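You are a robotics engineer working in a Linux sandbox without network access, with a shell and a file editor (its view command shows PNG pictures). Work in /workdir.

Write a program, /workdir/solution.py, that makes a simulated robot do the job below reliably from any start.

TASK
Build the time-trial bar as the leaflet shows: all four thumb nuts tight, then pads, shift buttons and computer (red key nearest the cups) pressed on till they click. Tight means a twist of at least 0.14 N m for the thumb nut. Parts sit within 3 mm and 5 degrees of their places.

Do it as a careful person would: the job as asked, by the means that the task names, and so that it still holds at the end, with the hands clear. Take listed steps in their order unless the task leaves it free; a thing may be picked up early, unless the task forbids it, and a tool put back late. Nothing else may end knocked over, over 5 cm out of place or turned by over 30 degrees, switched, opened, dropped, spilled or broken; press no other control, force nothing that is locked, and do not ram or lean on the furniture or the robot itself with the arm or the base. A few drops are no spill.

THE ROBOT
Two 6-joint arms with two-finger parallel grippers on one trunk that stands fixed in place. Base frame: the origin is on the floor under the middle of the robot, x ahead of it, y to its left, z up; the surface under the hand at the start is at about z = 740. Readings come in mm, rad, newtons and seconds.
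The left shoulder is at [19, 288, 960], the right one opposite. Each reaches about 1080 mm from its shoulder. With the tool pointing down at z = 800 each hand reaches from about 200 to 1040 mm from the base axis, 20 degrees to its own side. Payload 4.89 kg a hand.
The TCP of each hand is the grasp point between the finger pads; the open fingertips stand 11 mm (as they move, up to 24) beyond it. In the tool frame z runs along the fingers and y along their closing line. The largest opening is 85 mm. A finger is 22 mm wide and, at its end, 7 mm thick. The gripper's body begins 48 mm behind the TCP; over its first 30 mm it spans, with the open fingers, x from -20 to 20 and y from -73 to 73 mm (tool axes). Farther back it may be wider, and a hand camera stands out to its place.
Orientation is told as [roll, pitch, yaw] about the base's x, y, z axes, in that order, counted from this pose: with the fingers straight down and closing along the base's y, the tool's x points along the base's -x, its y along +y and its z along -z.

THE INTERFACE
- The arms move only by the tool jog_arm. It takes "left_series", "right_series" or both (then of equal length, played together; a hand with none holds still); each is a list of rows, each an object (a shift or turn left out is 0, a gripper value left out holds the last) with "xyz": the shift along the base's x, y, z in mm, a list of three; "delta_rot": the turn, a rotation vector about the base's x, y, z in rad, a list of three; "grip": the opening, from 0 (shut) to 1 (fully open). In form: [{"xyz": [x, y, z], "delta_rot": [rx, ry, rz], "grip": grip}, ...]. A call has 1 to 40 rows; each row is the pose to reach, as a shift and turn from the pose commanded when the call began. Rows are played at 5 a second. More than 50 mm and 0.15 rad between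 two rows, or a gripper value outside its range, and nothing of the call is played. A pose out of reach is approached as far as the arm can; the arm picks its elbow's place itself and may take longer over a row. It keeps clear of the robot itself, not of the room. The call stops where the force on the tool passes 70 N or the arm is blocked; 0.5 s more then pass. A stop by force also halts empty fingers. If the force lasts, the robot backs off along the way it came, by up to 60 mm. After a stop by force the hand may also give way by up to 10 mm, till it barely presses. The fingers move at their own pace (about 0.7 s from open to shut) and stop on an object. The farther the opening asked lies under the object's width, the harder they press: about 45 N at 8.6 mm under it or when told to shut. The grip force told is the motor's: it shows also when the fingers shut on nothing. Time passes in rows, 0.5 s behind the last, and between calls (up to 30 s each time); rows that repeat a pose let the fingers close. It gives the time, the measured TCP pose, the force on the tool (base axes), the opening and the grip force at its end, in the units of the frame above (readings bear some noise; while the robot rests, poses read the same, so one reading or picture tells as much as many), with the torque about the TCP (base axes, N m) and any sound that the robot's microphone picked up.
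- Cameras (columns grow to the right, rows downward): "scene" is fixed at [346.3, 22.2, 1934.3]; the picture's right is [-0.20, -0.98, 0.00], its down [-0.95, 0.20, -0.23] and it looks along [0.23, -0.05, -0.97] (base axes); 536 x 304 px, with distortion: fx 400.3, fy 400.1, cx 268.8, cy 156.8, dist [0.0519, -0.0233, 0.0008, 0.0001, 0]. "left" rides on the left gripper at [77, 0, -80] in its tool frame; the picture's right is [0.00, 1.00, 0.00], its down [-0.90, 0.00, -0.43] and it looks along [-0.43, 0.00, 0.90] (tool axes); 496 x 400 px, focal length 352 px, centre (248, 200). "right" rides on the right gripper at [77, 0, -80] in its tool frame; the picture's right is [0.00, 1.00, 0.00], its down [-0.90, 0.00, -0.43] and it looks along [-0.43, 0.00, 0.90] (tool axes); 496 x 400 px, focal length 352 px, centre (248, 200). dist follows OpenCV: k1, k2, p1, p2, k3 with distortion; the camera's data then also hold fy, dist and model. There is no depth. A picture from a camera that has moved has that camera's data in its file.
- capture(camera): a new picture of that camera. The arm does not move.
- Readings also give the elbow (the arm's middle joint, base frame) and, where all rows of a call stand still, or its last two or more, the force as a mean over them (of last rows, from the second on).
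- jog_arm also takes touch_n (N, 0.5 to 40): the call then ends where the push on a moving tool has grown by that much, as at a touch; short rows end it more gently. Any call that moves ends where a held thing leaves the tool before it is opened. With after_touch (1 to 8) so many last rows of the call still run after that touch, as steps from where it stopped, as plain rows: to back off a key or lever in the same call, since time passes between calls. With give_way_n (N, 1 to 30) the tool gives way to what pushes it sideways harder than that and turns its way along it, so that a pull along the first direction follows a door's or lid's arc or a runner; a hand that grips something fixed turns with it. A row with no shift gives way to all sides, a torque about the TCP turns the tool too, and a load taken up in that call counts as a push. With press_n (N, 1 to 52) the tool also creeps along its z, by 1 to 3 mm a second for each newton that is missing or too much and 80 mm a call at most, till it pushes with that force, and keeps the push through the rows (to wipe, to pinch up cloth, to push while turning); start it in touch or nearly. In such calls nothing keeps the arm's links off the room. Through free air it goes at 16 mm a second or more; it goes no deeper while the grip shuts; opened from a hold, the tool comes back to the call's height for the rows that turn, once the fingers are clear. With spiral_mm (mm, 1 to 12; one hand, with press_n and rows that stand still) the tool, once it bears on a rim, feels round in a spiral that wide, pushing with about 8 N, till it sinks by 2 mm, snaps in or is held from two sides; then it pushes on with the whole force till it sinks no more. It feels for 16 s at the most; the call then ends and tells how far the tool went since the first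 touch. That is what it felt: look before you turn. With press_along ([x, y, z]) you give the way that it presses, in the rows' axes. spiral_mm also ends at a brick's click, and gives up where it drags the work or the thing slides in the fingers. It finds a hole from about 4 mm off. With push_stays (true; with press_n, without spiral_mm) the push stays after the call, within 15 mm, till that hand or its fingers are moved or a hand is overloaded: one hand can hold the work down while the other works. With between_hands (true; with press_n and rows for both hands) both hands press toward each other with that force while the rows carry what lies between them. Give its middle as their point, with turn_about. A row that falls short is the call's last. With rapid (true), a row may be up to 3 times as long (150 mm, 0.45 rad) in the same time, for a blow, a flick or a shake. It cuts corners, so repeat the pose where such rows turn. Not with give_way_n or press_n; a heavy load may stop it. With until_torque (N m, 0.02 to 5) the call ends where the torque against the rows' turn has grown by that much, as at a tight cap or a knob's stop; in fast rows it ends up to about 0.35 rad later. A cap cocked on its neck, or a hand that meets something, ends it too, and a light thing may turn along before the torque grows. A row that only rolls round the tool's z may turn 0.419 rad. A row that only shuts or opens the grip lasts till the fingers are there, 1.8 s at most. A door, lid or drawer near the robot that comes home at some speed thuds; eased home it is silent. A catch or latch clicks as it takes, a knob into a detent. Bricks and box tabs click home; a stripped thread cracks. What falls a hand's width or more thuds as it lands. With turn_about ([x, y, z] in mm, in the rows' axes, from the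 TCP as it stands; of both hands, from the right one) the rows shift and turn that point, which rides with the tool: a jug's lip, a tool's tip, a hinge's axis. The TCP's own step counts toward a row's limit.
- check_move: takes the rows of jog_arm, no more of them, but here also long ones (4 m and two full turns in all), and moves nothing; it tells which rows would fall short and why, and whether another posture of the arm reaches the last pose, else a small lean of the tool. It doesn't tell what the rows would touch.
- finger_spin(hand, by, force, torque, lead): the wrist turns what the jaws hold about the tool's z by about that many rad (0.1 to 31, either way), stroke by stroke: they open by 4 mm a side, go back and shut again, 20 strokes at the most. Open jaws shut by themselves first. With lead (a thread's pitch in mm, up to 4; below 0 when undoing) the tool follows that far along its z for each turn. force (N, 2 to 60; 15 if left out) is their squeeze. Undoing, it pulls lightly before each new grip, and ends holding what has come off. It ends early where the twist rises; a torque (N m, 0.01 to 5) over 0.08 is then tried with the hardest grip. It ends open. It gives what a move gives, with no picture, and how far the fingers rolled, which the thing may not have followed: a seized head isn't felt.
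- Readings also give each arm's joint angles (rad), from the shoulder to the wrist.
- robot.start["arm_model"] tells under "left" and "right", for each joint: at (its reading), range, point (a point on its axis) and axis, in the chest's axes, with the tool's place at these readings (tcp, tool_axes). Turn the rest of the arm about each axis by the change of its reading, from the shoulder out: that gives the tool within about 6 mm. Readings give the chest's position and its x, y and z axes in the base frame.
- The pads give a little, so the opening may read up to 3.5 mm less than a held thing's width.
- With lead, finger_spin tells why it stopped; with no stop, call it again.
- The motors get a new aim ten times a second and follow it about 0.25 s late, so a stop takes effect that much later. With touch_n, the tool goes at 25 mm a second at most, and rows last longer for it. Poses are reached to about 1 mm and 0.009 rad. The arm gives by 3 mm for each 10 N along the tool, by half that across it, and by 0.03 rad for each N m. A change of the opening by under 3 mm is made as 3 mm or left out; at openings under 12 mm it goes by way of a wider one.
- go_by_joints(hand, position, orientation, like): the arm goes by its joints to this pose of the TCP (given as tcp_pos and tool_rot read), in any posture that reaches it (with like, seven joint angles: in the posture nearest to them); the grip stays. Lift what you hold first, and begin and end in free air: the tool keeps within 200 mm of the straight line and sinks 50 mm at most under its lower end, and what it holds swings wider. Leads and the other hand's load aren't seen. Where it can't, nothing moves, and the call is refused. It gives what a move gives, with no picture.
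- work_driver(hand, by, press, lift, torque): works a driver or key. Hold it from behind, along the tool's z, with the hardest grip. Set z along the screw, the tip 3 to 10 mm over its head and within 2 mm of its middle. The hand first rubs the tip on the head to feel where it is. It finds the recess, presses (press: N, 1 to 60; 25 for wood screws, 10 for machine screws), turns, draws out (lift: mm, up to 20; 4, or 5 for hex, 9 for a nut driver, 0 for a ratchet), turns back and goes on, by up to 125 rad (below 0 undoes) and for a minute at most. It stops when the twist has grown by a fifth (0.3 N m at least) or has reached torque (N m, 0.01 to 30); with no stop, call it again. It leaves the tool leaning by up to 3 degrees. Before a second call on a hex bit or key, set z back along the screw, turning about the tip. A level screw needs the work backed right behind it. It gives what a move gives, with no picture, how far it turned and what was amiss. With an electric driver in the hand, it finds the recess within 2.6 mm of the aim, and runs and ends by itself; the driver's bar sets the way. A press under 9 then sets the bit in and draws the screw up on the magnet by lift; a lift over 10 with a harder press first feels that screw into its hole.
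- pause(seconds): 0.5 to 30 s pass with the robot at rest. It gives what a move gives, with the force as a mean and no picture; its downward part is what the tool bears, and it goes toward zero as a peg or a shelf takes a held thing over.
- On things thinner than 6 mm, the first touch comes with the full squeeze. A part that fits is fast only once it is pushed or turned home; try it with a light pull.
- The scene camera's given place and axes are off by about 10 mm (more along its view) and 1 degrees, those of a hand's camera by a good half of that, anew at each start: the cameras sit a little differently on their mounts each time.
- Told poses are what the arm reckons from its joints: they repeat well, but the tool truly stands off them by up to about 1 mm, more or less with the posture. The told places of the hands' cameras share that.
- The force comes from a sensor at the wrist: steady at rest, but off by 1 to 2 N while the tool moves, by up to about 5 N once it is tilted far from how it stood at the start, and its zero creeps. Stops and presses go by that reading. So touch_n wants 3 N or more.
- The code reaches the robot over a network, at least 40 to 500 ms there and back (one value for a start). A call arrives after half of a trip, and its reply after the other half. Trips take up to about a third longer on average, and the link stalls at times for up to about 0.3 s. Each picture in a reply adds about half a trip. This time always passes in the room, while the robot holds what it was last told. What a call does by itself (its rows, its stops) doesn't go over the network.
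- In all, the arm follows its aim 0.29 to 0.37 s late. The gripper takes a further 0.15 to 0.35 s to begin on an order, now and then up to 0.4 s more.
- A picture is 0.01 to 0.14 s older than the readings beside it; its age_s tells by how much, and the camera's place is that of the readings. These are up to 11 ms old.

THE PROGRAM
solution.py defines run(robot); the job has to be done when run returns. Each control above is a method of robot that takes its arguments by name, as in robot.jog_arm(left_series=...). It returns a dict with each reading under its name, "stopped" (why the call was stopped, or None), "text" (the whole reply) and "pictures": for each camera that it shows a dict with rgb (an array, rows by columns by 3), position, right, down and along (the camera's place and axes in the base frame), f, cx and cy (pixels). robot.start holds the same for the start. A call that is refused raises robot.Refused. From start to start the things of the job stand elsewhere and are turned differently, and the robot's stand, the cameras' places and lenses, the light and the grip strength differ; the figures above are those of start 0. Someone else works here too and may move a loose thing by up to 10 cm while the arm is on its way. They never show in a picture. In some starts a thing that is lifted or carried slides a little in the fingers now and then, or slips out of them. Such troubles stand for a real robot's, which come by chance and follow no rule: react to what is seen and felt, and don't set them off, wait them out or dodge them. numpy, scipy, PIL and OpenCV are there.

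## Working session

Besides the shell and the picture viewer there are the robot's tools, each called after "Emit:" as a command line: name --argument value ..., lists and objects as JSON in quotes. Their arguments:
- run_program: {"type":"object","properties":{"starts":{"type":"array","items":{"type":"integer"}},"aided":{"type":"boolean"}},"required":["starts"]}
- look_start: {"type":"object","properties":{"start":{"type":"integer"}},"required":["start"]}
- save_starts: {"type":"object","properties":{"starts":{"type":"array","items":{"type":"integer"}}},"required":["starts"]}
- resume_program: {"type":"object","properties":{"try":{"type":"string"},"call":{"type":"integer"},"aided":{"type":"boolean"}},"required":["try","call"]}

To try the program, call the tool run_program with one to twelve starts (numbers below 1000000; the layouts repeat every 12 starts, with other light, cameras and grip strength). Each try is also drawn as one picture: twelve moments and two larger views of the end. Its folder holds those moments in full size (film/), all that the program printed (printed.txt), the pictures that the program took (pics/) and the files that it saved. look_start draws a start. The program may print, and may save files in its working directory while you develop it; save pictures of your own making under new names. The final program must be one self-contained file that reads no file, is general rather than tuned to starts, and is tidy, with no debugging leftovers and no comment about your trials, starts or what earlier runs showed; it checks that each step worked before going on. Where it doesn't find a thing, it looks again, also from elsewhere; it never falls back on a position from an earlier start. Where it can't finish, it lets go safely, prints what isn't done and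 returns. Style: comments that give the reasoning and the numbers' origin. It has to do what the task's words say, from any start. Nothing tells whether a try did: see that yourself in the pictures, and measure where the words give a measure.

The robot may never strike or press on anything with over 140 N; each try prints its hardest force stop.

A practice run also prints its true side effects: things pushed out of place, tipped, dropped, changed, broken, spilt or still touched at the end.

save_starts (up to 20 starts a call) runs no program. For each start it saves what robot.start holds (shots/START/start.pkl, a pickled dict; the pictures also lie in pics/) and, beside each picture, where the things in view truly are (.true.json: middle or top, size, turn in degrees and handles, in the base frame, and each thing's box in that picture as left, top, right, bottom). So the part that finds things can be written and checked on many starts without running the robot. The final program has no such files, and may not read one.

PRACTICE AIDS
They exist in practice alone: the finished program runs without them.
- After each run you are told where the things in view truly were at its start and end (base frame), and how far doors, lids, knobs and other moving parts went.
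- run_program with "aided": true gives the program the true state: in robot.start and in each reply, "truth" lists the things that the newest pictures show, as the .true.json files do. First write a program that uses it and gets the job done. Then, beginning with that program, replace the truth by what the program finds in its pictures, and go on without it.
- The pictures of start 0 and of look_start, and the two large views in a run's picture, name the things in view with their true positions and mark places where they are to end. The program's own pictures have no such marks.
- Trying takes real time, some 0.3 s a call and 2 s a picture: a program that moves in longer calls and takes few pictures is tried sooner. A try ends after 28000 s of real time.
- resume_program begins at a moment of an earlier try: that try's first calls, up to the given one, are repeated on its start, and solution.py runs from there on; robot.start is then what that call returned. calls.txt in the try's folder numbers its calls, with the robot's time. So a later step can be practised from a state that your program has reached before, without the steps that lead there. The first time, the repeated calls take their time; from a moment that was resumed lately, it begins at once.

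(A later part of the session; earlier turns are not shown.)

```bash
cd /workdir && cat src/e_find.py src/f_plan.py
```

```text
# ---------------------------------------------------------------------------------------------
# Finding: pictures are laid onto level planes, where a shape's outline is slid over them
# ---------------------------------------------------------------------------------------------

CELL, LEVEL, DIRECTIONS = 2.5, 5.0, 8       # mm across, mm in height, bins of edge direction


def pattern(shape, rest=np.eye(4)):
    """Rows (x, y, z, direction) along the shape's outline and marks from above, and points of its colour."""
    corners = apply(rest, shape.corners)
    eye = apply(inv(rest), np.r_[corners[:, :2].mean(0), 5000])
    index, is_outline = shape.edges_seen(eye)
    tangents = shape.tangents[index] @ rest[:3, :3].T
    keep = (is_outline | shape.is_mark[index]) & (abs(tangents[:, 2]) < 0.9)
    edges = np.c_[apply(rest, shape.points[index]), np.arctan2(tangents[:, 1], tangents[:, 0])][keep]
    chance = shape.lengths[index][keep]
    some = np.random.default_rng(0).choice(len(edges), min(60, len(edges)), replace=False, p=chance / chance.sum())
    colour, painted = shape.paint(rest)
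    return edges[some], {colour: apply(rest, painted[:20])}


def leaflet_corner(side):
    """The pattern of one lower corner of a leaflet, which is seldom in view as a whole."""
    along, y = np.arange(0.0, 160, 10), side * LEAFLET_WIDTH / 2
    bottom = [(0, y - side * t, 0, np.pi / 2) for t in along]
    upright = [(0.57 * z, y, z, 0) for z in along // 40 * 20]
    # The bare table beside it tells the corner from the printed frames.
    return np.array(bottom + upright), {"white": np.array([(0.57 * z, y - side * (t + 10), z) for z in (10, 40) for t in along]),
                                        "bare": grid((10, 30), y + side * np.array([15, 30]), (0,))}


class TableMap:
    """What several views show together of a rectangle of the table and of the space above it."""

    def __init__(self, views, known, low, high):
        self.low = np.array(low, float)
        self.size = tuple(np.ceil((np.array(high) - low) / CELL).astype(int))
        self.views = [(view, view.clear_of(known)) for view in views]
        self.cache = {}

    def layers(self, height):
        """For each view: a function that lays an image onto this level, where it is seen, and how far off."""
        cells = np.array([[0, CELL, self.low[0]], [CELL, 0, self.low[1]], [0, 0, TABLE_Z + height], [0, 0, 1]])
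        rows, columns = (i.astype(np.float32) for i in np.ogrid[:self.size[0], :self.size[1]])
        for view, clear in self.views:
            to_camera = (inv(view.camera) @ cells)[:3]
            lens = np.array([[view.focal, 0, view.centre[0]], [0, view.focal, view.centre[1]], [0, 0, 1]])
            lay = functools.partial(cv2.warpPerspective, M=lens @ to_camera, dsize=self.size[::-1],
                                    flags=cv2.INTER_LINEAR | cv2.WARP_INVERSE_MAP)
            a, b, c = to_camera[2].astype(np.float32)
            depth = a * columns + b * rows + c
            seen = lay(clear.astype(np.float32)) * (depth > 20)
            if seen.any():
                yield view, lay, seen, depth

    def mean(self, height, feature, channels=()):
        """A feature's mean over the views; near ones count more, as they show more."""
        total, weights = np.zeros(channels + self.size, np.float32), np.full(self.size, 0.02, np.float32)
        for view, lay, seen, depth in self.layers(height):
            weight = seen / np.maximum(depth / 300, 1) ** 3
            total += weight * feature(view, lay)
            weights += weight
        return total / weights

    def edges(self, height):
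        """For each direction, how clearly the views agree on an edge that runs that way."""
        def doubled_angle(view, lay):
            image = lay(np.log(view.tone + 0.15))
            dx, dy = (cv2.Sobel(image, -1, *order, scale=1 / 8) for order in ((0, 1), (1, 0)))
            add = np.ones((1, 3), np.float32)
            a, b = cv2.transform(dy * dy - dx * dx, add), cv2.transform(-2 * dx * dy, add)
            return np.array([a, b]) / (np.hypot(a, b) + 0.003)    # half weight at 3 % a cell: above soft shadows
        if height not in self.cache:
            a, b = self.mean(height, doubled_angle, (2,))
            angles = 2 * np.pi * np.arange(DIRECTIONS, dtype=np.float32) / DIRECTIONS
            self.cache[height] = [to_bytes(cv2.GaussianBlur(np.maximum(a * np.cos(t) + b * np.sin(t), 0), (0, 0), 0.6))
                                  for t in angles]
        return self.cache[height]

    def tints(self, height, colour):
        if (height, colour) not in self.cache:
            self.cache[height, colour] = to_bytes(self.mean(height, lambda view, lay: lay(view.tint(colour))))
        return self.cache[height, colour]

    def along(self, images, points, yaw):
        """The mean over these points, each in its own image, for every place of the origin."""
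        total = np.zeros(self.size, np.uint16)
        for image, shift in zip(images, (apply(flat(0, 0, 0, yaw), points[:, :3])[:, :2] / CELL).round().astype(int)):
            if np.all(abs(shift) < self.size):
                target = tuple(slice(max(0, -s), n - max(0, s)) for s, n in zip(shift, self.size))
                total[target] += image[tuple(slice(max(0, s), n - max(0, -s)) for s, n in zip(shift, self.size))]
        return total / np.float32(255 * len(points))

    def search(self, edges, patches, yaws, count):
        """The poses on the table at which outline and colour suit a pattern best, with their scores."""
        step = LEVEL if np.ptp(edges[:, 2]) < 100 else 4 * LEVEL
        # Both long sides have to show: one alone could be any straight edge.
        sides = np.array_split(edges[edges[:, 1].argsort()], 2)
        best, best_yaw = np.zeros(self.size, np.float32), np.zeros(self.size)
        for yaw in yaws:
            score = np.ones(self.size, np.float32)
            for colour, points in patches.items():
                score *= self.along([self.tints(2 * step * round(z / step / 2), colour) for z in points[:, 2]], points, yaw)
            for side in sides:
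                fields = [self.edges(step * round(z / step))[round((direction + yaw) / np.pi * DIRECTIONS) % DIRECTIONS]
                          for z, direction in side[:, 2:]]
                score *= np.sqrt(self.along(fields, side, yaw))
            best_yaw[score > best] = yaw
            np.maximum(best, score, out=best)
        peaks = np.argwhere((best == cv2.dilate(best, np.ones((9, 9)))) & (best > 0.08))
        peaks = sorted(map(tuple, peaks), key=lambda cell: -best[cell])[:count]
        return [(float(best[cell]), flat(*(self.low + CELL * np.array(cell)), TABLE_Z, best_yaw[cell])) for cell in peaks]

    def long_line(self, axis, span, search):
        """Where, within search, an edge of the table lies that crosses this axis; None if none shows.

        Looks along the stretch of the other axis given by span, and allows for a skew of 2 degrees.
        """
        field = np.moveaxis(self.edges(0)[0 if axis else DIRECTIONS // 2], axis, 0) / 255
        seen = np.moveaxis(self.mean(0, lambda view, lay: 1) > 0.5, axis, 0)
        places, others = (self.low[i] + CELL * np.arange(self.size[i]) for i in (axis, 1 - axis))
        columns = np.flatnonzero((others > span[0]) & (others < span[1]))
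        best = np.zeros(len(places))
        for skew in np.radians(np.arange(-2, 2.1, 0.5)):
            rows = np.arange(len(places))[:, None] + np.round(skew * (columns - columns.mean())).astype(int)
            rows = np.clip(rows, 0, len(places) - 1)
            best = np.maximum(best, field[rows, columns].sum(1) / np.maximum(seen[rows, columns].sum(1), 500 / CELL))
        best *= (places > min(search)) & (places < max(search))
        # A wall's foot has a second edge just behind, that of its shadow; take the nearer one.
        strong = places[best > max(0.36, 0.7 * best.max())]
        return strong[abs(strong - search[0]).argmin()] if len(strong) else None

    def clutter(self, low, high):
        """Solids round whatever stands between these corners and is not known.

        A place is taken if it is in view and next to no view shows bare table behind it.
        """
        heights = np.arange(2, 300, 10)
        cells = self.low + CELL * np.moveaxis(np.indices(self.size), 0, 2)[::2, ::2]
        taken = np.zeros((*cells.shape[:2], len(heights)), bool)
        for k, height in enumerate(heights):
            views, bare = np.zeros((2, *self.size), np.float32)
            for view, lay, seen, _ in self.layers(height):
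                views += seen
                bare += seen * lay(view.tint("bare"))
            taken[..., k] = ((views > (0.5 if k else 1.5)) & (bare < 0.15 * views))[::2, ::2]
        # Thin shreds are shadows and the like, and what is there stands on the table.
        taken[..., 0] &= np.all((cells > low) & (cells < high), axis=2)
        taken = ndimage.binary_opening(taken & taken[..., :1], np.ones((3, 3, 1)))
        labels = ndimage.label(taken)[0]
        index = np.argwhere(taken & np.isin(labels, labels[..., 0]))
        points = np.c_[cells[index[:, 0], index[:, 1]], TABLE_Z + heights[index[:, 2]] + 5]
        # One hull for each thing and each 60 mm square, so that none swallows a part beside it.
        group = np.unique(np.c_[labels[tuple(index.T)], index[:, :2] // 12], axis=0, return_inverse=True)[1].ravel()
        spread = grid((-1, 1), (-1, 1), (-10, 0))
        return [(points[group == g, None] + spread).reshape(-1, 3) for g in np.unique(group)]


def best_views(views, shape, where, others, count):
    worth = [v.share(shape, where, others) / norm(v.camera[:3, 3] - where[:3, 3]) for v in views]
    return [views[i] for i in np.argsort(worth)[::-1][:count] if worth[i] > 0]


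def colour_share(views, shape, where, others):
    """How well the pixels that the shape would cover have its colour."""
    (colour, painted), tints = shape.paint(where), []
    for view in views:
        points = apply(where, painted)
        pixels = view.project(points[view.shows(points, others, 2.0)])
        if len(pixels):
            tints += view.sample(view.tint(colour), pixels[None])[0].tolist()
    return np.sum(tints) / max(len(tints), 5)


def examine(shape, guess, views, others, freedom=ON_TABLE, reaches=(8, 5, 3, 2)):
    """Fits a shape near the guess. Returns how credible it is there, from 0 to 1, and its pose."""
    views = best_views(views, shape, guess, others, 4)
    where, matches = fit(shape, guess, views, others, freedom, reaches, about=pose(turn=guess[:3, :3].T))
    return support(matches) * min(1.0, colour_share(views, shape, where, others) / 0.7), where


# ---------------------------------------------------------------------------------------------
# Planning: where the hand, what it holds and the arm's links keep clear of everything
# ---------------------------------------------------------------------------------------------

LINK_RADIUS = 70.0      # the wrist's housings stand out about that far from the joints
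CLEAR_OF_TRUNK = 250.0  # the least x of the TCP
NEAR, WIDE = 4.0, 15.0  # room to keep in slow straight moves, and in fast ones
OVERHEAD = TABLE_Z + 240        # with the TCP at this height the hand clears all that is built
TALLEST = 88.0          # of the loose parts
LEVERS = np.array([700, 700, 500, 260, 260, 100])   # about how many mm the hand moves for a rad of each joint


@functools.cache
def hand_skin(gap):
    solids = finger_solids(gap)
    return np.r_[Body(solids[:2] + solids[3:5]).skin(4), Body(solids[2::3]).skin(7), Body(BODY_SOLIDS).skin(11)]


class Load:
    """Points on the hand at one opening and on the part that it holds, in the tool frame."""

    def __init__(self, gap, kind=None, held=None):
        self.gap, self.holds = gap, kind is not None
        self.points = hand_skin(round(gap))
        # The hand's body is modelled more coarsely than the fingers, so it gets more room.
        self.slack = 4 * ramp(-self.points[:, 2], 10, 100)
        if kind:
            self.points = np.r_[self.points, apply(held, kind.skin)]
            self.slack = np.r_[self.slack, np.zeros(len(kind.skin))]

    def over_table(self, tool):
        return (apply(tool, self.points)[:, 2] - self.slack).min() - TABLE_Z


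class Obstacles:
    """Bodies with their poses."""

    def __init__(self, things):
        self.things = things
        bounds = np.array([apply(where, body.bounds) for body, where in things]).reshape(-1, 8, 3)
        self.low, self.high = bounds.min(1), bounds.max(1)

    def distance(self, points, up_to, slack=0.0):
        """The least distance from the points to the things, less each point's slack; up_to at most."""
        slack = np.broadcast_to(slack, len(points))
        least, reach, columns = up_to, up_to + slack.max(), points.T.copy()
        close = np.all((self.low < columns.max(1) + reach) & (self.high > columns.min(1) - reach), axis=1)
        for k in np.flatnonzero(close):
            near, (body, where) = within(columns, self.low[k] - reach, self.high[k] + reach), self.things[k]
            if len(near):
                least = min(least, (body.distance(apply(inv(where), points[near]), reach) - slack[near]).min())
        return least


def swing(a, b, turn):
    """Rows from a to b that go round the vertical by this angle, which may be the long way."""
    back = flat(0, 0, 0, -turn) @ b
    n = int(max(gap_between(a, b)[0] / (0.8 * ROW_MM), (abs(turn) + gap_between(a, back)[1]) / ROW_RAD)) + 1
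    return [pose(blend(a, b, s)[:3, 3], (flat(0, 0, 0, s * turn) @ blend(a, back, s))[:3, :3])
            for s in np.arange(1, n + 1) / n]


class Space(Obstacles):
    """The room that one arm has among some things."""

    def __init__(self, arm, things):
        super().__init__(things)
        self.arm = arm

    def plus(self, shape, where):
        return Space(self.arm, self.things + [(shape, where)])

    def room(self, tools, load):
        points = np.vstack([apply(tool, load.points) for tool in tools])
        return self.distance(points, WIDE + 1, np.tile(load.slack, len(tools)))

    def slack(self, joints):
        """How far the links keep clear, in mm, or the joints within their limits, in 0.01 rad."""
        tool, (_, _, elbow, wrist, knuckle, _), _ = self.arm.forward(joints)
        links = np.r_[np.linspace(elbow, wrist, 7), [knuckle]]
        return min(links[:, 2].min() - TABLE_Z - LINK_RADIUS, self.distance(links, WIDE, LINK_RADIUS),
                   tool[0, 3] - CLEAR_OF_TRUNK, 100 * ((self.arm.limits - joints[:, None]) * (-1, 1)).min())

    def ease(self, tool, load):
        return min(self.room([tool], load), load.over_table(tool))

    def posture(self, tools, near=None):
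        """The joint angles at the last of these poses, or None if the arm can't pass through them all."""
        for tool in tools:
            near = self.arm.solve(tool, near)
            if near is None or self.slack(near) < 0:
                return None
        return near

    def clear(self, start, end, load, need):
        """Whether the load keeps this much room on the straight way between two poses."""
        way = steps(start, end, 9, 0.05)
        return all(self.distance(apply(tool, load.points), need + 1, load.slack) >= need for tool in way)

    def rise(self, tool, load, height):
        """The pose at this height that the hand can rise to, or None.

        At the edge of its reach the arm has to straighten the fingers or draw in as it rises.
        """
        if height <= tool[2, 3]:
            return tool
        top = at_height(tool, height)
        inward = 0.5 * (height - tool[2, 3]) * unit((self.arm.pivots[0] - tool[:3, 3]) * [1, 1, 0])
        for end in (top, upright(top), shifted(top, inward)):
            way = steps(tool, end, 80, 0.3)
            if self.posture([tool, *way]) is not None:
                need = min(NEAR, self.room([tool], load) - 0.5)
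                return end if self.clear(tool, end, load, need) and min(map(load.over_table, way)) > 0 else None
        return None

    def way_out(self, tool, load, moves):
        """The first of these moves (each a list of shifts) after which the hand can rise freely.

        Returns its waypoints, or None. Where the hand starts tight, it only must not get tighter.
        """
        need = min(NEAR, self.room([tool], load) - 0.5)
        for shifts in moves:
            path = [tool] + [shifted(tool, by) for by in np.cumsum(shifts, axis=0)]
            if (all(self.clear(a, b, load, need) for a, b in zip(path, path[1:])) and self.room(path[-1:], load) > NEAR
                    and self.posture(path) is not None and self.rise(path[-1], load, OVERHEAD) is not None):
                return path[1:]
        return None

    def wind_out(self, tool, load):
        """Waypoints that work a part out from under the bar by shifts and turns, from a random tree; or None."""
        need, random = min(NEAR + 1, self.room([tool], load) - 0.5), np.random.default_rng(0)

        def free_rows(a, b):
            return list(itertools.takewhile(lambda row: self.room([row], load) >= need, steps(a, b, 7, 0.03)))

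        def free(a, b):
            return len(free_rows(a, b)) == len(steps(a, b, 7, 0.03))

        tree = [[shifted(tool, (0, 0, 5))]]
        for _ in range(500):
            way = tree[random.integers(len(tree) // 2, len(tree))]
            x, y, z, yaw = random.normal(size=4) * (60, 60, 10, 0.6) * random.integers(2, size=4)
            rows = free_rows(way[-1], pose(way[-1][:3, 3] + (x, y, abs(z)), (flat(0, 0, 0, yaw) @ way[-1])[:3, :3]))
            if len(rows) > 1 and self.posture(rows[-1:], self.arm.solve(tool)) is not None:
                tree.append(way + rows[-1:])
                up = self.way_out(rows[-1], load, [[(0, 0, 30)]])
                if up:
                    return straightened(tree[-1], free) + up
        return None

    def routes(self, goal, load):
        """Ways from the arm's pose to the goal, as rows: first those that go up, across and down."""
        arm, start = self.arm, self.arm.aim
        there = self.posture([goal])
        if there is None or self.ease(goal, load) < NEAR / 2:
            return
        if close(start, goal, 12, 0.1):
            yield [goal]
        # The wrist can't roll all the way round, so the joints tell which way to turn.
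        by_joints = ((there - arm.joints) * arm.axes[:, 2])[[0, 5]].sum()
        # A loose part may have been moved unseen, so long ways rather go over the top of them all.
        floors = (TALLEST + WIDE, WIDE) if norm((goal - start)[:2, 3]) > 50 else (WIDE,)
        heights = [min(start[2, 3], goal[2, 3]), *np.arange(OVERHEAD - 180, OVERHEAD + 270, 30)]
        for floor, height in itertools.product(floors, heights):
            if min(load.over_table(at_height(end, max(height, end[2, 3]))) for end in (start, goal)) < floor:
                continue
            a, b = (self.rise(end, load, height) for end in (start, goal))
            if a is None or b is None:
                continue
            across = swing(a, b, by_joints + wrap(yaw_of(b) - yaw_of(a) - by_joints))
            if (min(map(load.over_table, [a, *across])) > WIDE and self.room([a, *across], load) > WIDE
                    and self.posture(across[::-3][::-1], arm.joints) is not None):
                # The arm lags by 0.3 s and would cut the corners, so they are held for a moment.
                up = steps(start, a, ROW_MM, ROW_RAD) + [a] if a is not start else []
                down = [b, b] + steps(b, goal, ROW_MM, ROW_RAD) if b is not goal else []
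                yield up + across + down
        here = arm.solve(start, arm.joints)
        corners = self.detour(arm.joints if here is None else here, there, load)
        note("  detour", corners and len(corners))
        if corners:
            yield arm.rows_through([arm.forward(joints)[0] for a, b in zip(corners, corners[1:])
                                    for joints in [a, *between(a, b, 30), b]], 20)

    def detour(self, start, goal, load):
        """The postures at the corners of a free way, from two random trees that grow together; or None."""
        def margins(joints):
            tool = self.arm.forward(joints)[0]
            # The links' radius holds some room already. The last margin is WIDE where the fingers lean by 45 degrees.
            return np.array([self.room([tool], load), load.over_table(tool), self.slack(joints) + WIDE / 2,
                             WIDE - 100 * (tool[2, 2] + 0.7)])

        def free(joints):
            # From an end that is tight, the way only has to widen slowly.
            need = np.min([least + 0.04 * norm(LEVERS * (joints - end)) for end, least in ends], axis=0)
            return np.all(margins(joints) >= np.minimum(need, WIDE))

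        def grow(tree, aim):
            branch = tree[norm(LEVERS * (np.array([each[-1] for each in tree]) - aim)).argmin()]
            reached = list(itertools.takewhile(free, between(branch[-1], aim)))
            if reached:
                tree.append(branch + reached[-1:])
            return bool(reached)

        ends = [(end, margins(end) - 0.5) for end in (start, goal)]
        trees, random = ([[start]], [[goal]]), self.arm.random
        for turn in range(1500):
            own, other = trees[turn % 2], trees[1 - turn % 2]
            aim = own[random.integers(len(own))][-1] + random.normal(size=6) * random.choice((10, 40, 120)) / LEVERS
            if grow(own, aim) and grow(other, own[-1][-1]) and np.allclose(own[-1][-1], other[-1][-1]):
                return straightened(trees[0][-1] + trees[1][-1][-2::-1], lambda a, b: all(map(free, between(a, b))))
        return None


def straightened(way, free):
    """The way without the corners that can be cut."""
    corners = way[:1]
    while len(way) > 1:
        way = next((way[k:] for k in range(len(way) - 1, 1, -1) if free(way[0], way[k])), way[1:])
        corners.append(way[0])
    return corners


def between(a, b, mm=10):
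    """Postures from just after a to b, about so far apart at the hand."""
    return np.linspace(a, b, int(norm(LEVERS * (b - a)) / mm) + 2)[1:]


def upright(tool):
    """The pose with the fingers turned straight down by the shortest way."""
    lean = np.arccos(np.clip(-tool[2, 2], -1, 1)) * unit(np.cross(tool[:3, 2], (0, 0, -1)))
    return pose(tool[:3, 3], Rotation.from_rotvec(lean).as_matrix() @ tool[:3, :3])


def backwards(tool):
    """Moves that draw the hand back along its fingers."""
    return [[-length * tool[:3, 2]] for length in (70, 110, 160, 40, 25)]


def lifts(tool):
    """Moves that take a part off the table: up, back, or just off the table and out sideways."""
    sideways = [[(0, 0, 5), (length * np.cos(a), length * np.sin(a), 0), (0, 0, 30)]
                for length in (15, 30, 50, 80, 120) for a in np.radians(range(0, 360, 30))]
    return [[(0, 0, 35)], *backwards(tool), *sideways]


def grasps(kind, where):
    """Tool poses that pinch a part which lies so, each with its hold and its pitch about the closing line."""
    for hold in kind.holds:
        centre, axis = apply(where, hold.centre), where[:3, :3] @ hold.axis
        if abs(axis[2]) > 0.72:
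            continue
        for y, pitch in itertools.product((axis, -axis), np.radians((0, 12, -12, 24, -24, 36, -36, 48, -48, 58, -58))):
            z = Rotation.from_rotvec(pitch * y).apply(unit(y[2] * y - [0, 0, 1]))
            x = np.cross(y, z)
            # A leaning finger is lowest at one corner; the pinch moves there, 7 of its 11 mm off the middle.
            tip = centre + hold.bite * z + 7 * np.clip(x[2] / 0.6, -1, 1) * x
            tip[2] = max(tip[2], TABLE_Z + 1.5 + 11 * abs(x[2]) + 16 * abs(y[2]))
            yield pose(tip - tip_reach(hold.width) * z, np.c_[x, y, z]), hold, abs(pitch)


def viewpoints(target, distance):
    """Tool poses from which the camera has the target this far ahead, just under the fingertips."""
    in_tool = apply(CAMERA_MOUNT, distance * unit((0, 0.1, 1)))
    for pitch, yaw in itertools.product(np.radians((0, -20, 25)), np.radians(range(0, 360, 45))):
        axes = Rotation.from_euler("yz", (-pitch, yaw)).as_matrix() @ DOWN
        yield pose(target - axes @ in_tool, axes)
```

```bash
cd /workdir && cat src/g_scene.py src/h_look.py; cat dev.py
```

```text
# ---------------------------------------------------------------------------------------------
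# The scene: what is known of the room and of where each part is
# ---------------------------------------------------------------------------------------------

REACH_LOW, REACH_HIGH = (180.0, -950.0), (1280.0, 950.0)    # nothing beyond can meet a hand


def overlaps(shape, where, things):
    return Obstacles(things).distance(apply(where, shape.inside), 1.0) < 0


def middle_of(shape, where):
    return apply(where, shape.bounds.mean(0))


class Part:
    def __init__(self, kind):
        self.kind = kind
        self.pose = None        # where it lies loose; None while it is held, mounted or missing
        self.seat = None        # its place on the stand, once it is mounted
        self.last = None        # where it was last known to be, till it has been looked for there
        self.fell = False       # whether it has been dropped, so that it may lie on any side
        self.held = False
        self.searches = 0       # how often the whole table has been searched for it

    @property
    def middle(self):
        return middle_of(self.kind.shape, self.pose)

    def lose(self, near):
        self.pose, self.held, self.last = None, False, np.r_[near[:2], TABLE_Z]


class Scene:
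    def __init__(self, arms):
        self.arms = arms
        self.parts = [Part(kind) for kind in KINDS for _ in kind.seats]
        self.leaflets, self.walls, self.clutter = [], [], []
        self.parked = {}        # each arm's body at its resting place
        self.decoys = []        # kinds and places at which a close look showed something else
        self.low, self.high = np.array(REACH_LOW), np.array(REACH_HIGH)     # the table's corners

    def loose(self, kind=None):
        return [p for p in self.parts if p.pose is not None and kind in (None, p.kind)]

    def missing(self, kind=None):
        return [p for p in self.parts if p.pose is None and p.seat is None and not p.held and kind in (None, p.kind)]

    def built(self, arm, but=None):
        if arm.stand is None:
            return []
        return [(STAND, arm.stand)] + [(p.kind.shape, arm.stand @ p.seat) for p in self.parts if p.seat is not None and p is not but]

    def shapes(self, arm, but=None):
        """All things of known shape, which may hide others in a picture."""
        return self.built(arm, but) + self.leaflets + [(p.kind.shape, p.pose) for p in self.loose() if p is not but]

    def fixed(self, arm):
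        return self.clutter + self.walls + [body for other, body in self.parked.items() if other is not arm]

    def space(self, arm, but=None):
        return Space(arm, self.shapes(arm, but) + self.fixed(arm))

    def space_with(self, arm, filled):
        """The space as it would be with these seats filled and no loose parts about."""
        built = [(kind.shape, arm.stand @ seat) for kind, seat in filled]
        return Space(arm, [(STAND, arm.stand)] + built + self.leaflets + self.fixed(arm))

    def space_ahead(self, arm, part):
        """The space as it will be when it is this part's turn."""
        step = KINDS.index(part.kind)
        built = self.space_with(arm, [(kind, seat) for kind in KINDS[:step + 1] for seat in kind.seats])
        return Space(arm, built.things + [(p.kind.shape, p.pose) for p in self.loose() if p is not part])

    def find_stand(self, views):
        table = TableMap(views, [], (300, -400), (1000, 400))
        found = table.search(*pattern(STAND), np.radians(np.arange(-45, 46, 3)), 1)
        return found[0][1] if found and found[0][0] > 0.2 else None

    def find_leaflets(self, views):
        arm = self.arms[0]
        known = self.built(arm)
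        table = TableMap(views, known, (arm.stand[0, 3] + 100, -1200), (REACH_HIGH[0], 1200))
        found = []
        for side in (1, -1):
            for score, guess in table.search(*leaflet_corner(side), np.radians(np.arange(-15, 16, 1.5)), 2):
                belief, where = examine(LEAFLET, guess, views, known, reaches=(12, 8, 4, 2))
                found.append((score * belief, where))
        self.leaflets = []
        for merit, where in sorted(found, key=lambda entry: -entry[0]):
            if merit > 0.11 and not overlaps(LEAFLET, where, self.shapes(arm)):
                self.leaflets.append((LEAFLET, where))

    def find_edges(self, views):
        """The table's edges. Nothing is known of the room beyond, so a wall is assumed on each but the front one."""
        arm = self.arms[0]
        table = TableMap(views, self.shapes(arm), REACH_LOW, REACH_HIGH)
        self.walls = []
        for axis, corner, sign in ((0, self.low, -1), (0, self.high, 1), (1, self.low, -1), (1, self.high, 1)):
            span = (self.low[0], self.high[0]) if axis else arm.stand[1, 3] + np.array([-600, 600])
            edge = table.long_line(axis, span, arm.stand[axis, 3] + sign * np.array([280, 1500]))
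            if edge is not None:
                corner[axis] = edge
                if (axis, sign) != (0, -1):
                    extent = [(-2000, 2000), (-2000, 2000), (0, 2500)]
                    extent[axis] = (edge, edge + sign * 1000)
                    self.walls.append((Body([box(*extent)]), np.eye(4)))

    def find_clutter(self, views):
        table = TableMap(views, self.shapes(self.arms[0]), self.low, self.high)
        self.clutter = [(Body([solid]), np.eye(4)) for solid in table.clutter(self.low + 25, self.high - 25)]

    def match(self, part, views):
        """How credible a loose part is near its pose in these views, and where exactly."""
        # Each fit starts from the table again, or its small errors in height would add up.
        height = apply(part.pose, part.kind.shape.corners)[:, 2].min() - TABLE_Z
        guess = shifted(part.pose, (0, 0, -height)) if height < 3 else part.pose
        return examine(part.kind.shape, guess, views, self.shapes(views[-1].arm, part))

    def map(self, views, known, low, high):
        return TableMap(views, known, np.maximum(low, self.low - 30), np.minimum(high, self.high + 30))

    def decoy(self, kind, where):
        return any(k is kind and norm(at - middle_of(kind.shape, where)) < 10 for k, at in self.decoys)

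    def find_parts(self, views, least, low=REACH_LOW, high=REACH_HIGH, only=None):
        """Looks for the missing parts, or for only one, between two corners. Returns the finds with their merits."""
        arm = views[-1].arm
        known = self.shapes(arm)
        table = self.map(views, known, low, high)
        wanted, guesses, found = [only] if only else [part for part in self.missing() if not part.fell], [], {}
        for kind in KINDS:
            count = sum(part.kind is kind for part in wanted)
            for score, guess in table.search(*pattern(kind.shape), kind.yaws(np.eye(4)), count + 5) if count else ():
                belief, where = examine(kind.shape, guess, views, known)
                if belief > 0.5 and not self.decoy(kind, where):
                    guesses.append((score * belief, kind, where))
        for merit, kind, where in sorted(guesses, key=lambda entry: -entry[0]):
            parts = [part for part in wanted if part.kind is kind and part.pose is None]
            if merit > least and parts and not overlaps(kind.shape, where, self.shapes(arm)):
                part = min(parts, key=lambda p: np.inf if p.last is None else norm(p.last - where[:3, 3]))
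                part.pose, found[part] = where, merit
                note("  found", kind.name, merit, where)
        return found

    def find_fallen(self, part, views, low=REACH_LOW, high=REACH_HIGH):
        """Looks for a dropped part, on any of its sides and on or against other things.

        Returns how credible the best pose is, and that pose.
        """
        kind, shape, random = part.kind, part.kind.shape, np.random.default_rng(0)
        known = self.shapes(views[-1].arm, part)
        table = self.map(views, [each for each in known if each[0].colour == shape.colour] + self.leaflets, low, high)
        # Loose parts may bear it, but it may as well have knocked them aside.
        things, solid = Obstacles(known), self.built(views[-1].arm)

        def judge(guess, freedom):
            belief, where = examine(shape, guess, views, known, freedom)
            skin = apply(where, kind.skin)
            height = skin[:, 2].min() - TABLE_Z
            borne = -3 < min(height, abs(things.distance(skin, 10))) < 4 and not overlaps(shape, where, solid)
            shown = sorted(view.share(shape, where, known) for view in views)[-2:]
            return belief * ramp(min(shown), 0, 0.3) * (borne and not self.decoy(kind, where)), where

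        def guesses(heights, count):
            found = [(score, guess @ raised) for rest in kind.rests for raised in (shifted(rest, (0, 0, z)) for z in heights)
                     for score, guess in table.search(*pattern(shape, raised), kind.yaws(rest), 4)]
            return [guess for _, guess in sorted(found, key=lambda entry: -entry[0])[:count]]

        def best(pool, count=1):
            return sorted(pool, key=lambda entry: -entry[0])[:count]

        # The map is too coarse to tell how a small part is turned.
        turns = np.radians(range(0, 360, 30)) if kind.radius < 15 else [0]
        lying = best([judge(turned_about(guess, middle_of(shape, guess), (0, 0, yaw)), ON_TABLE)
                      for guess in guesses([0], 10) for yaw in turns] + [(0, None)])[0]
        if lying[0] > 0.9:
            return lying
        # A leaning part matches a level guess only roughly, so the best fits are shaken and tried again.
        pool = [judge(guess, LEANING) for guess in guesses([0, 10, 20, 30], 20) + guesses(range(40, 170, 10), 10)]
        for spread in np.linspace(0.6, 0.1, 150 * bool(pool)):
            where = best(pool, 8)[int(min(len(pool), 8) * random.random() ** 2)][1]
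            shaken = turned_about(where, middle_of(shape, where), spread * random.normal(size=3) * 0.6)
            pool.append(judge(shifted(shaken, 8 * spread * random.normal(size=3)), LEANING))
        # Given more freedom, any shape matches a little better.
        return best([lying] + [entry for entry in pool if entry[0] > lying[0] + 0.08])[0]


# ---------------------------------------------------------------------------------------------
# Looking round
# ---------------------------------------------------------------------------------------------

SURVEY_Z = 1080.0       # over everything on the table, and low enough to make out a thumb nut
# x, y to the arm's own side, yaw towards that side in degrees. Till the walls are known, the
# forearm has to stay within the shoulder's width, which it does up to y = 280.
INNER_LOOKS = [(380, 200, 0), (430, 260, 90), (760, 260, 90), (640, 150, 0), (760, 260, -90), (740, 120, -160),
               (480, 270, -90)]
OUTER_LOOKS = [(740, 0), (600, 90), (420, 0)]
# Places in the stand's frame and yaws: turning the hand tells the camera's offset from the stand's.
STAND_LOOKS = [((-60, 0, 320), 0), ((50, 0, 220), 90), ((50, 0, 220), 0), ((50, 0, 220), -90)]
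SURE = 0.4              # the merit above which a find needs no second look


def tool_down(at, yaw=0.0):
    return flat(*at, np.radians(yaw)) @ pose(turn=DOWN)


class Lookout:
    """Moves the arms about, one at a time, and keeps the scene up to date."""

    def __init__(self, robot):
        self.arms = [Arm(robot, "left"), Arm(robot, "right")]
        self.scene = Scene(self.arms)
        self.busy = None        # the arm that is away from its resting place

    def go(self, arm, goal, load=None, room=2 * NEAR):
        """Takes the hand, open or as the load has it, to a pose with this much room. Returns False if it can't."""
        if self.busy not in (None, arm):
            self.park(self.busy)
        space, load = self.scene.space(arm), load or Load(FULL_GAP)
        if space.ease(goal, load) < room:
            return False
        # The fingers move at an end of the way that has room for it.
        when = "never" if load.holds or abs(load.gap - arm.gap) < 1.5 else "first" if space.ease(arm.aim, load) > WIDE else "last"
        rows = next(filter(arm.reaches, space.routes(goal, Load(arm.gap) if when == "last" else load)), None)
        if rows is None:
            return False
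        self.busy = arm
        if when == "first":
            arm.grip(load.gap)
        arm.travel(rows)
        if when == "last":
            arm.grip(load.gap)
        return True

    def park(self, arm):
        for x, y in grid((300, 420), (450, 380, 280) if self.scene.walls else (280,)):
            if self.go(arm, tool_down((x, arm.side * y, 1200)), Load(arm.gap)):
                self.scene.parked[arm], self.busy = arm.body(), None
                return
        raise Trouble(f"the {arm.name} arm finds no way to its resting place")

    def arms_for(self, place):
        """Both arms, the one on that side of the stand first."""
        return self.arms[::1 if place[1] > self.arms[0].stand[1, 3] else -1]

    def look_from(self, arm, tool):
        """The view from this pose in a list, which is empty if the hand doesn't get there."""
        try:
            return [arm.look()] if self.go(arm, tool) else []
        except Trouble as trouble:
            print(f"Leaving out a view: {trouble}.")
            return []

    def inner_views(self, lower=0):
        return [view for arm in self.arms for x, y, yaw in INNER_LOOKS
                for view in self.look_from(arm, tool_down((x, arm.side * y, SURVEY_Z - lower), arm.side * yaw))]

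    def outer_views(self):
        views = []
        for arm in self.arms[::-1]:
            # The forearm stands out by 200 mm. With no wall seen on its side, the hand goes no
            # farther than the inner views have shown the table to be open.
            edge = (self.scene.high if arm.side > 0 else -self.scene.low)[1]
            for x, yaw in OUTER_LOOKS:
                views += self.look_from(arm, tool_down((x, arm.side * min(edge - 205, 560), SURVEY_Z), arm.side * yaw))
        return views

    def survey(self):
        scene = self.scene
        for arm in self.arms:
            self.park(arm)
        views = self.inner_views()
        stand = scene.find_stand(views)
        if stand is None:
            views += self.inner_views(lower=50)
            stand = scene.find_stand(views)
        if stand is None:
            raise Trouble("the stand is not to be seen")
        for arm in self.arms:
            arm.stand = stand
        for arm in self.arms[::-1]:
            for at, yaw in STAND_LOOKS:
                views += self.look_from(arm, tool_down(apply(stand, at), yaw))
            arm.stand, matches = fit(STAND, stand, [view for view in views if view.arm is arm],
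                                     freedom=(30, 30, 1, 0.002, 0.002, 0.3),
                                     reaches=(20, 14, 10, 6, 4, 3, 2, 1.5, 1.5), calibrate=True)
            note("stand", arm.name, arm.stand, arm.camera_error, support(matches))
            if support(matches) < 0.5:
                raise Trouble(f"the {arm.name} camera can't be matched to the stand")
        # The arms tell the same place up to 4 mm apart, which would blur what they see together.
        middle = np.mean([arm.stand for arm in self.arms], axis=0)
        for arm in self.arms:
            arm.realign((middle - arm.stand)[:3, 3] * [1, 1, 0])
        scene.find_leaflets(views)
        scene.find_edges(views)
        views += self.outer_views()
        scene.find_leaflets(views)
        note("room", scene.low - stand[:2, 3], scene.high - stand[:2, 3], len(scene.leaflets))
        # Parts that are found no longer confuse the search for those that they hide.
        scene.find_parts(views, SURE)
        for _ in range(3):
            doubtful = scene.find_parts(views, 0.15) if scene.missing() else {}
            scene.find_clutter(views)
            if all([self.confirm(part, views) for part in doubtful]):
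                break

    def look_at(self, arms, shape, where, but, distance, unlike=(), first=None):
        """A new view of a shape, from where most of it shows and from another side than before."""
        target = middle_of(shape, where)
        for arm in arms:
            others = self.scene.shapes(arm, but)

            def worth(tool):
                repeats = sum(gap_between(tool, view.tool)[1] < 1.2 for view in unlike)
                return (min(Sight(arm, tool, FULL_GAP).share(shape, where, others), 0.7) - 0.3 * repeats
                        + 0.25 * (tool is first) - 0.03 * gap_between(arm.aim if first is None else first, tool)[1])
            tools = [*viewpoints(target, distance), *viewpoints(target, distance + 70)]
            for tool in sorted(tools if first is None else [first] + tools, key=worth, reverse=True):
                if self.go(arm, tool):
                    return [arm.look()]
        return []

    def confirm(self, part, views):
        """Takes a close look at a doubtful find, and drops it if it is something else."""
        close, belief, middle, reach = [], 0, part.middle, part.kind.radius + 40
        for look in range(2):
            close += self.look_at(self.arms_for(middle), part.kind.shape, part.pose, part, 210, close)
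            if close and not part.fell:
                belief, where = self.scene.match(part, close)
            elif close and look:
                # It takes two sides to tell how a fallen part lies.
                belief, where = self.scene.find_fallen(part, close, middle[:2] - reach, middle[:2] + reach)
            if belief > 0.55:
                note("  confirm", part.kind.name, belief, where)
                keep(close[-1], [(part.kind.shape, where)], "confirm")
                part.pose = where
                break
        else:
            note("  confirm NOT", part.kind.name, belief, middle)
            self.scene.decoys.append((part.kind, middle))
            part.pose = None
        views += close
        return part.pose is not None

    def inspect(self, arm, part, first=None):
        """Looks at a part just before it is taken. Returns whether it still lies where it was known."""
        scene, kind, before, middle = self.scene, part.kind, part.pose, part.middle
        arms, views = self.arms[::arm.side], []
        for _ in range(2):
            views += self.look_at(arms, kind.shape, before, part, 220, views, None if views else first)
            if not views:
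                raise Trouble(f"there is no way to look at the {kind.name}")
            belief, where = scene.match(part, views)
            note("  inspect", kind.name, belief, inv(before) @ where)
            keep(views[-1], [(kind.shape, where)], "inspect")
            if belief < 0.85:
                # Someone may have moved it by up to 100 mm, and half its outline may still match.
                part.lose(middle)
                scene.find_parts(views, 0.2, middle[:2] - 130 - kind.radius, middle[:2] + 130 + kind.radius, part)
                rival = (0, None) if part.pose is None else scene.match(part, views)
                if rival[0] > max(belief + 0.08, 0.6):
                    belief, where = rival
                    note("  MOVED", kind.name, belief, inv(before) @ where)
            if belief > (0.7 if len(views) == 1 else 0.5):
                part.pose = where
                return norm(part.middle - middle) < 8 and abs(tilt_of(where) - tilt_of(before)) < 0.1
            part.pose = before
        part.lose(middle)
        return False

    def hunt(self, part):
        """Looks for a missing part: round where it was last, then all over the table."""
        scene, views = self.scene, []

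        def find(*corners):
            merits = scene.find_parts(views, 0.15, *corners) if views else {}
            if views and part.fell:
                belief, where = scene.find_fallen(part, views, *corners)
                note("  fallen", part.kind.name, belief, where)
                if belief > 0.4:
                    part.pose, merits[part] = where, 0
            for found, merit in merits.items():
                if merit > SURE or self.confirm(found, views):
                    # Till now it may have been kept clear of as something unknown.
                    scene.clutter = [each for each in scene.clutter if not overlaps(found.kind.shape, found.pose, [each])]
            return part.pose is not None

        if part.last is not None:
            for _ in range(2):
                for _ in range(2):
                    views += self.look_at(self.arms_for(part.last), part.kind.shape, pose(part.last), None, 340, views)
                if find(part.last[:2] - 300, part.last[:2] + 300):
                    return
        part.last, part.searches = None, part.searches + 1
        views += self.inner_views() + self.outer_views()
        if find():
            return
        # What lies under the bar shows only from low down.
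        stand = self.arms[0].stand
        for y in (-110, 110):
            place, low = apply(stand, (0, y, 0)), []
            for _ in range(3):
                low += self.look_at(self.arms_for(place), part.kind.shape, pose(place), None, 240, low)
            views += low
        if not find(stand[:2, 3] - 300, stand[:2, 3] + 300):
            # The next search allows for its having been knocked over, or taken for something else.
            part.fell, scene.decoys = True, []
import pickle,time,glob,os
for _f in sorted(glob.glob('/workdir/src/*.py')): exec(compile(open(_f).read(),_f,'exec'))
np.set_printoptions(precision=2,suppress=True,linewidth=160)
rad=np.radians;deg=np.degrees
def fmt(T): return f"{T[:3,3].round(2)} {deg(Rotation.from_matrix(T[:3,:3]).as_euler('xyz')).round(2)}"
def overlay(v,items,sc=2,crop=False,g=.7,flip=True):
    im=cv2.resize((255*(v.rgb[:,:,::-1]/255.)**g).astype(np.uint8),None,fx=sc,fy=sc,interpolation=cv2.INTER_CUBIC);al=[]
    for sh,T in items:
        idx,_=sh.edges_seen(apply(inv(T),v.camera[:3,3]));uv=(v.project(apply(T,sh.points[idx]))+.5)*sc-.5;al.append(uv)
        for a in uv:
            if abs(a).max()<1e4: cv2.circle(im,(int(a[0]*8),int(a[1]*8)),6,(0,255,0),-1,cv2.LINE_AA,3)
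    if crop:
        uv=np.vstack(al);lo=np.maximum(uv.min(0)-30,0).astype(int);hi=(uv.max(0)+30).astype(int);im=im[lo[1]:hi[1],lo[0]:hi[0]]
    return np.ascontiguousarray(im[::-1,::-1]) if flip else im
def stack(rows,f='/workdir/v/a.png'):
    R=[]
    for r in rows:
        H=max(i.shape[0] for i in r);R.append(np.hstack([cv2.copyMakeBorder(i,0,H-i.shape[0],0,4,0) for i in r]))
    W=max(i.shape[1] for i in R);cv2.imwrite(f,np.vstack([cv2.copyMakeBorder(i,0,4,0,W-i.shape[1],0) for i in R]))
def sheet(ims,cols,f='/workdir/v/a.png'): stack([ims[i:i+cols] for i in range(0,len(ims),cols)],f)
def truth_pose(t):
    kind={'tall red riser':'red riser','short silver riser':'silver riser','blue bridge':'bridge','bar extension':'extension','white arm cup':'cup','thumb nut':'thumb nut','grey arm pad':'pad','orange shift button':'shift button','bike computer':'computer'}.get(t['name'])
    if kind is None: return None,None
    T=flat(*t['centre'][:2],740,rad(t['yaw']+90))@pose(({'bridge':-33,'extension':-62}.get(kind,0),0,0))
    return kind,T
def toolat(x,y,z,yaw=0,pitch=0): return pose((x,y,z),Rotation.from_euler('xyz',(0,-pitch,yaw)).as_matrix()@DOWN)
class FakeArm:
    def __init__(s): s.gap=85;s.camera_error=np.eye(4);s.offset=np.zeros(3)

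KIND={k.name:k for k in KINDS}
SHAPES={k.name:k.shape for k in KINDS}

_T0=time.time();_R=[None]
class Rec:
    def __init__(s,r): s.r=r;s.start=r.start;s.n=0;s.Refused=r.Refused;s.t=0;_R[0]=s
    def __getattr__(s,k):
        def f(**kw):
            s.n+=1;o=getattr(s.r,k)(**kw);s.t=o.get('time',s.t);s.last=o;return o
        return f
def _f(x):
    if isinstance(x,np.ndarray) and x.shape==(4,4): return fmt(x)
    if isinstance(x,(float,np.floating)): return f'{x:.2f}'
    if isinstance(x,Hold): return f'hold{np.round(x.centre).tolist()}'
    if isinstance(x,tuple): return ' '.join(map(_f,x))
    return str(x)[:110]
def note(*a):
    line=(f'[{_R[0].n} {_R[0].t:.0f}s] ' if _R[0] else '')+' '.join(map(_f,a))
    if _R[0]: open('log.txt','a').write(line+'\n')
    else: print(line)
def keep(view,items,tag):
    if _R[0]: cv2.imwrite(f'k{_R[0].n:04d}_{tag}.jpg',overlay(view,items,sc=1.5))
def state(b):
    sc=b.scene
    return dict(model=b.arms[0].robot.start['arm_model'],chest={k:b.arms[0].robot.start[k] for k in('chest position','chest axes')},lens=[a.lens for a in b.arms],stand=[a.stand for a in b.arms],err=[a.camera_error for a in b.arms],bias=[a.tcp_bias for a in b.arms],offset=[a.offset for a in b.arms],
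      parts=[(p.pose,None if p.seat is None else [i for i,s in enumerate(p.kind.seats) if s is p.seat][0],p.last) for p in sc.parts],leaflets=[T for _,T in sc.leaflets],walls=[b.corners for b,_ in sc.walls],clutter=[b.corners for b,_ in sc.clutter],low=sc.low,high=sc.high,
      parked={a.name:[s.corners for s in bd.solids] for a,(bd,_) in sc.parked.items()},busy=b.busy and b.busy.name)
def checkpoint(b):
    import resource;note("  rss",resource.getrusage(0).ru_maxrss//1024)
    if _R[0]: pickle.dump(state(b),open(f'cp{_R[0].n}.pkl','wb'))
def restore(b,s):
    sc=b.scene;I=np.eye(4)
    for a,S,e in zip(b.arms,s['stand'],s['err']): a.stand=S;a.camera_error=e
    for a,e in zip(b.arms,s.get('offset',())): a.offset=e
    for a,e in zip(b.arms,s.get('bias',())): a.tcp_bias=e;a.aim=a.tool
    for p,(T,i,last) in zip(sc.parts,s['parts']): p.pose=T;p.seat=None if i is None else p.kind.seats[i];p.last=last
    sc.leaflets=[(LEAFLET,T) for T in s['leaflets']];sc.walls=[(Body([np.where((c<500)&(np.ptp(c[:,1])<1500)&(np.arange(3)==0),-2000,c)]),I) for c in s['walls']];sc.clutter=[(Body([c]),I) for c in s['clutter']];sc.low=s['low'];sc.high=s['high']
    for a in b.arms:
        if a.name in s.get('parked',{}): sc.parked[a]=(Body(s['parked'][a.name]),I)
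        if s.get('busy')==a.name: b.busy=a
def resumed(robot,f):
    s=pickle.load(open(f,'rb'));r=Rec(robot);r.start=dict(robot.start);r.start['arm_model']=s['model'];r.start.update(s['chest']);r.start['pictures']=dict(zip(('left','right'),s['lens']));r.n=int(f.split('cp')[-1][:-4])
    return r,s
def main(robot):
    if 'left' in (robot.start.get('pictures') or {}) and 'scene' in robot.start['pictures']: return run(Rec(robot))
    r,s=resumed(robot,'/workdir/'+open('/workdir/resume.txt').read().strip())
    def survey(b): restore(b,s)
    Builder.survey=survey
    run(r)
```

```bash
cd /workdir && cat sv.py exp_inj.py lg.sh dry.py; ls runs | tail -30; ls runs/034_start72 | grep -E "k08[6-9]|k09" | head -30
```

```text
from dev import *
import json
def load(n,run='012'):
    d=pickle.load(open(f'/workdir/runs/{run}_start{n}/shots.pkl','rb'))
    arms={'left':FakeArm(),'right':FakeArm()}
    vs=[]
    for h,t,p in d['shots']:
        v=View(p,arms[h]);v.tag=(h,t);vs.append(v)
    return arms,vs
def truth(n):
    out=[]
    for c in ('scene','left','right'):
        for t in json.load(open(f'/workdir/shots/{n}/pics/000_{c}.true.json'))['things']:
            if not any(u['centre']==t['centre'] for u in out): out.append(t)
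    return out
def silhouette(v,things):
    m=np.zeros(v.rgb.shape[:2],np.uint8)
    for sh,T in things:
        for s in sh.solids:
            q=apply(inv(v.camera)@T,s.corners)
            if (q[:,2]>3).sum()<3: continue
            uv=v.focal*q[:,:2]/np.maximum(q[:,2:],3)+v.centre
            cv2.fillConvexPoly(m,cv2.convexHull(uv.round().astype(np.int32)),1)
    return m
def mosaic(vs,h=0,cell=2.,x0=150,x1=1250,y0=-950,y1=750):
    X,Y=np.meshgrid(np.arange(x1,x0,-cell),np.arange(y1,y0,-cell),indexing='ij');P=np.dstack([X,Y,np.full_like(X,740+h)])
    L=[]
    for v in vs:
        uv=v.project(P);m=cv2.dilate(silhouette(v,[v.fingers]),np.ones((9,9)))
        uvf=np.clip(uv,-5,5000).astype(np.float32)
        ok=cv2.remap(1-m,uvf[...,0],uvf[...,1],cv2.INTER_NEAREST)>0
        im=v.sample(v.rgb,uv).astype(np.float32);im[~ok]=np.nan;L.append(im)
    import warnings;warnings.simplefilter('ignore')
    return np.nan_to_num(np.nanmedian(L,0)).astype(np.uint8)[:,:,::-1].copy()
def runview(run,name,arm,gap=85):
    d=json.load(open(f'/workdir/runs/{run}/pics/{name}.json'));d['rgb']=cv2.imread(f'/workdir/runs/{run}/pics/{name}.png')[:,:,::-1].copy()
    arm.reading=dict(arm.reading);arm.reading[arm.name+'_finger_gap']=gap
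    return View(d,arm)
def runworld(run,cp):
    s=pickle.load(open(f'/workdir/runs/{run}/cp{cp}.pkl','rb'));n=int(run.split('start')[1])%12
    class R: start=pickle.load(open(f'/workdir/shots/{n}/start.pkl','rb'))
    R.start['arm_model']=s['model'];R.start.update(s['chest']);R.start['pictures']=dict(zip(('left','right'),s['lens']))
    b=Builder(R);restore(b,s);return b
def picmap(run):
    "call number -> picture name"
    calls=[int(l.split()[0]) for l in open(f'/workdir/runs/{run}/calls.txt') if 'capture' in l]
    names=sorted({os.path.basename(f)[:-5] for f in glob.glob(f'/workdir/runs/{run}/pics/*.json') if not os.path.basename(f).startswith('000')},key=lambda x:int(x.split('_')[0]))
    return dict(zip(calls,names))
import sys; sys.path.insert(0,'/workdir')
from dev import *
import dev
P={'thumb nut':.6,'shift button':.8,'computer':1,'pad':.7}
def run(robot):
    rng=np.random.default_rng(int(abs(robot.start['left_tcp_pos'][0]*100)));done=set();plain=Builder.carry
    def carry(b,goal):
        part,g=b.carried;arm=g.arm
        if part not in done:
            done.add(part)
            if rng.random()<P.get(part.kind.name,.3):
                rows=next(b.scene.space(arm).routes(goal,b.load()),None)
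                if rows and len(rows)>5:
                    k=int(rng.integers(1,len(rows)-3));R=arm.as_rows(rows[:k+4]);R[k]['grip']=min(1,(g.hold.width+12)/85);arm.jog(R)
                    note('INJECT',part.kind.name,k,len(rows));raise Trouble('injected drop')
        return plain(b,goal)
    Builder.carry=carry
    dev.main(robot)
#!/bin/bash
# compact view of a run's log
grep -E "TROUBLE|SLID|DROPPED|MOVED|drag|confirm|press|spin|felt|set aside|stand (l|r)" runs/$1/log.txt | sed 's/stopped in row [0-9]* ([a-z]* hand)://; s/; the commanded.*//; s/the twist at the wrist rose.*/TW/' | cut -c1-190
# kinematic dry run with routes, from the first checkpoint of a run
from sv import *
import dev,sys
WORLDS={0:('024_start24',64),1:('024_start25',66),2:('024_start38',67),3:('024_start27',65),4:('024_start40',62),5:('025_start29',67),6:('025_start30',63),7:('025_start31',64),8:('024_start32',65),9:('024_start45',62),10:('024_start46',62),11:('025_start35',79)}
def setarm(arm,T,gap=None,near=None):
    q=arm.solve(T,near);r=dict(arm.reading);j=np.array(r[arm.name+'_joint angles'],float)
    assert q is not None,fmt(T)
    j[arm.turning]=q;r[arm.name+'_joint angles']=j;r[arm.name+'_tcp_pos']=T[:3,3];r[arm.name+'_tool_rot']=Rotation.from_matrix(T[:3,:3]@DOWN).as_euler('xyz');r['stopped']=None
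    if gap is not None: r[arm.name+'_finger_gap']=gap
    arm.reading=r;arm.aim=T;arm.tcp_bias=np.zeros(3)
def kinematic(b,verbose=False):
    st=dict(rows=0,detours=0,none=0);b.st=st
    def note(*a):
        if 'detour' in a[0]: st['detours']+=1;st['none']+=a[1] is None
        if verbose or 'TROUBLE' in a[0] or 'drag' in a[0]: print('   ',*map(dev._f,a),flush=True)
    dev.note=note;dev.checkpoint=lambda b:None;dev.keep=lambda *a:None
    for arm in b.arms:
        def play(poses,arm=arm,**o):
            for p in poses: setarm(arm,p,None,arm.joints)
            st['rows']+=len(poses)
        def grip(g,arm=arm): arm.reading=dict(arm.reading);arm.reading[arm.name+'_finger_gap']=g or b.width
        arm.play=play;arm.grip=grip;arm.reaches=lambda r:True;arm.look=lambda arm=arm:Sight(arm,arm.tool,arm.gap);arm.relax=lambda f:None
        setarm(arm,tool_down((300,280*arm.side,1200)),85)
    b.busy=None;b.width=0
    for arm in b.arms: b.park(arm)
    def inspect(arm,part,first=None):
        if not b.look_at(b.arms[::arm.side],part.kind.shape,part.pose,part,220,[],first): raise Trouble('no look')
        return True
    take=b.take
    def take2(p,g):
        b.width=g.hold.width
        if g.room<4 or len(g.way_out)>1 or not g.hold.seats or tilt_of(g.held)<2.8 or g.arm is not b.arms_for(p.middle)[0]: print(f'[{p.kind.name} {g.arm.name} {np.round(g.hold.centre).tolist()} t{180-deg(tilt_of(p.pose@inv(g.held))):.0f} r{g.room:.1f}]',end='',flush=True)
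        return take(p,g)
    def put_on(seat,turned):
        p,g=b.carried;b.carry(g.arm.stand@at_height(turned,p.kind.hover)@inv(g.held));g.arm.play([g.arm.stand@turned@inv(g.held)]);b.let_go(0);b.draw_back(g.arm);p.seat=seat;print('.',end='',flush=True)
    def set_down(spots):
        p,g=b.carried;T=b.spot_for(g.arm,p,spots,g.hold,g.held)
        if T is None: raise Trouble('no spot')
        b.carry(shifted(T,(0,0,50)));g.arm.play([T]);p,w=b.let_go(0);p.pose=w;b.draw_back(g.arm);print('>',end='',flush=True)
    b.inspect,b.take,b.put_on,b.set_down=inspect,take2,put_on,set_down;b.survey=lambda:None
    return b
if __name__=='__main__':
  for n in map(int,sys.argv[1:]):
    b=kinematic(runworld(*WORLDS[n]));t0=time.time();print('==',n,'missing',len(b.scene.missing()),'park',b.arms[0].aim[:3,3],b.scene.high,flush=True)
    v=b.inner_views();print(len(v),len(b.outer_views()),b.st,end=' ')
    try: b.build();b.withdraw()
    except Trouble as e: print('FAIL',e)
    print('   t',round(time.time()-t0),b.st,flush=True)
024_start30
024_start31
024_start32
024_start35
024_start38
024_start40
024_start45
024_start46
025_start29
025_start30
025_start31
025_start35
026_start29
027_start29
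028_start50
028_start51
028_start54
028_start57
029_start50
030_start63
030_start65
030_start66
030_start71
031_start65
032_start65
033_start65
034_start72
034_start73
034_start77
034_start80
k0878_confirm.jpg
k0881_inspect.jpg
k0892_lineup.jpg
k0898_lineup.jpg
k0902_lineup.jpg
k0915_lineup.jpg
k0915_slid.jpg
k0921_lineup.jpg
k0927_lineup.jpg
k0933_lineup.jpg
k0951_lineup.jpg
k0957_lineup.jpg
k0981_inspect.jpg
k0992_lineup.jpg
k0994_lineup.jpg
k0997_lineup.jpg
```

```bash
cd /workdir && python3 -c "
import cv2,numpy as np
a=cv2.imread('runs/034_start72/k0878_confirm.jpg');b=cv2.imread('runs/034_start77/k0805_confirm.jpg')
cv2.imwrite('v/a.png',np.hstack([a,b]))"
```

```text
(no output)
```

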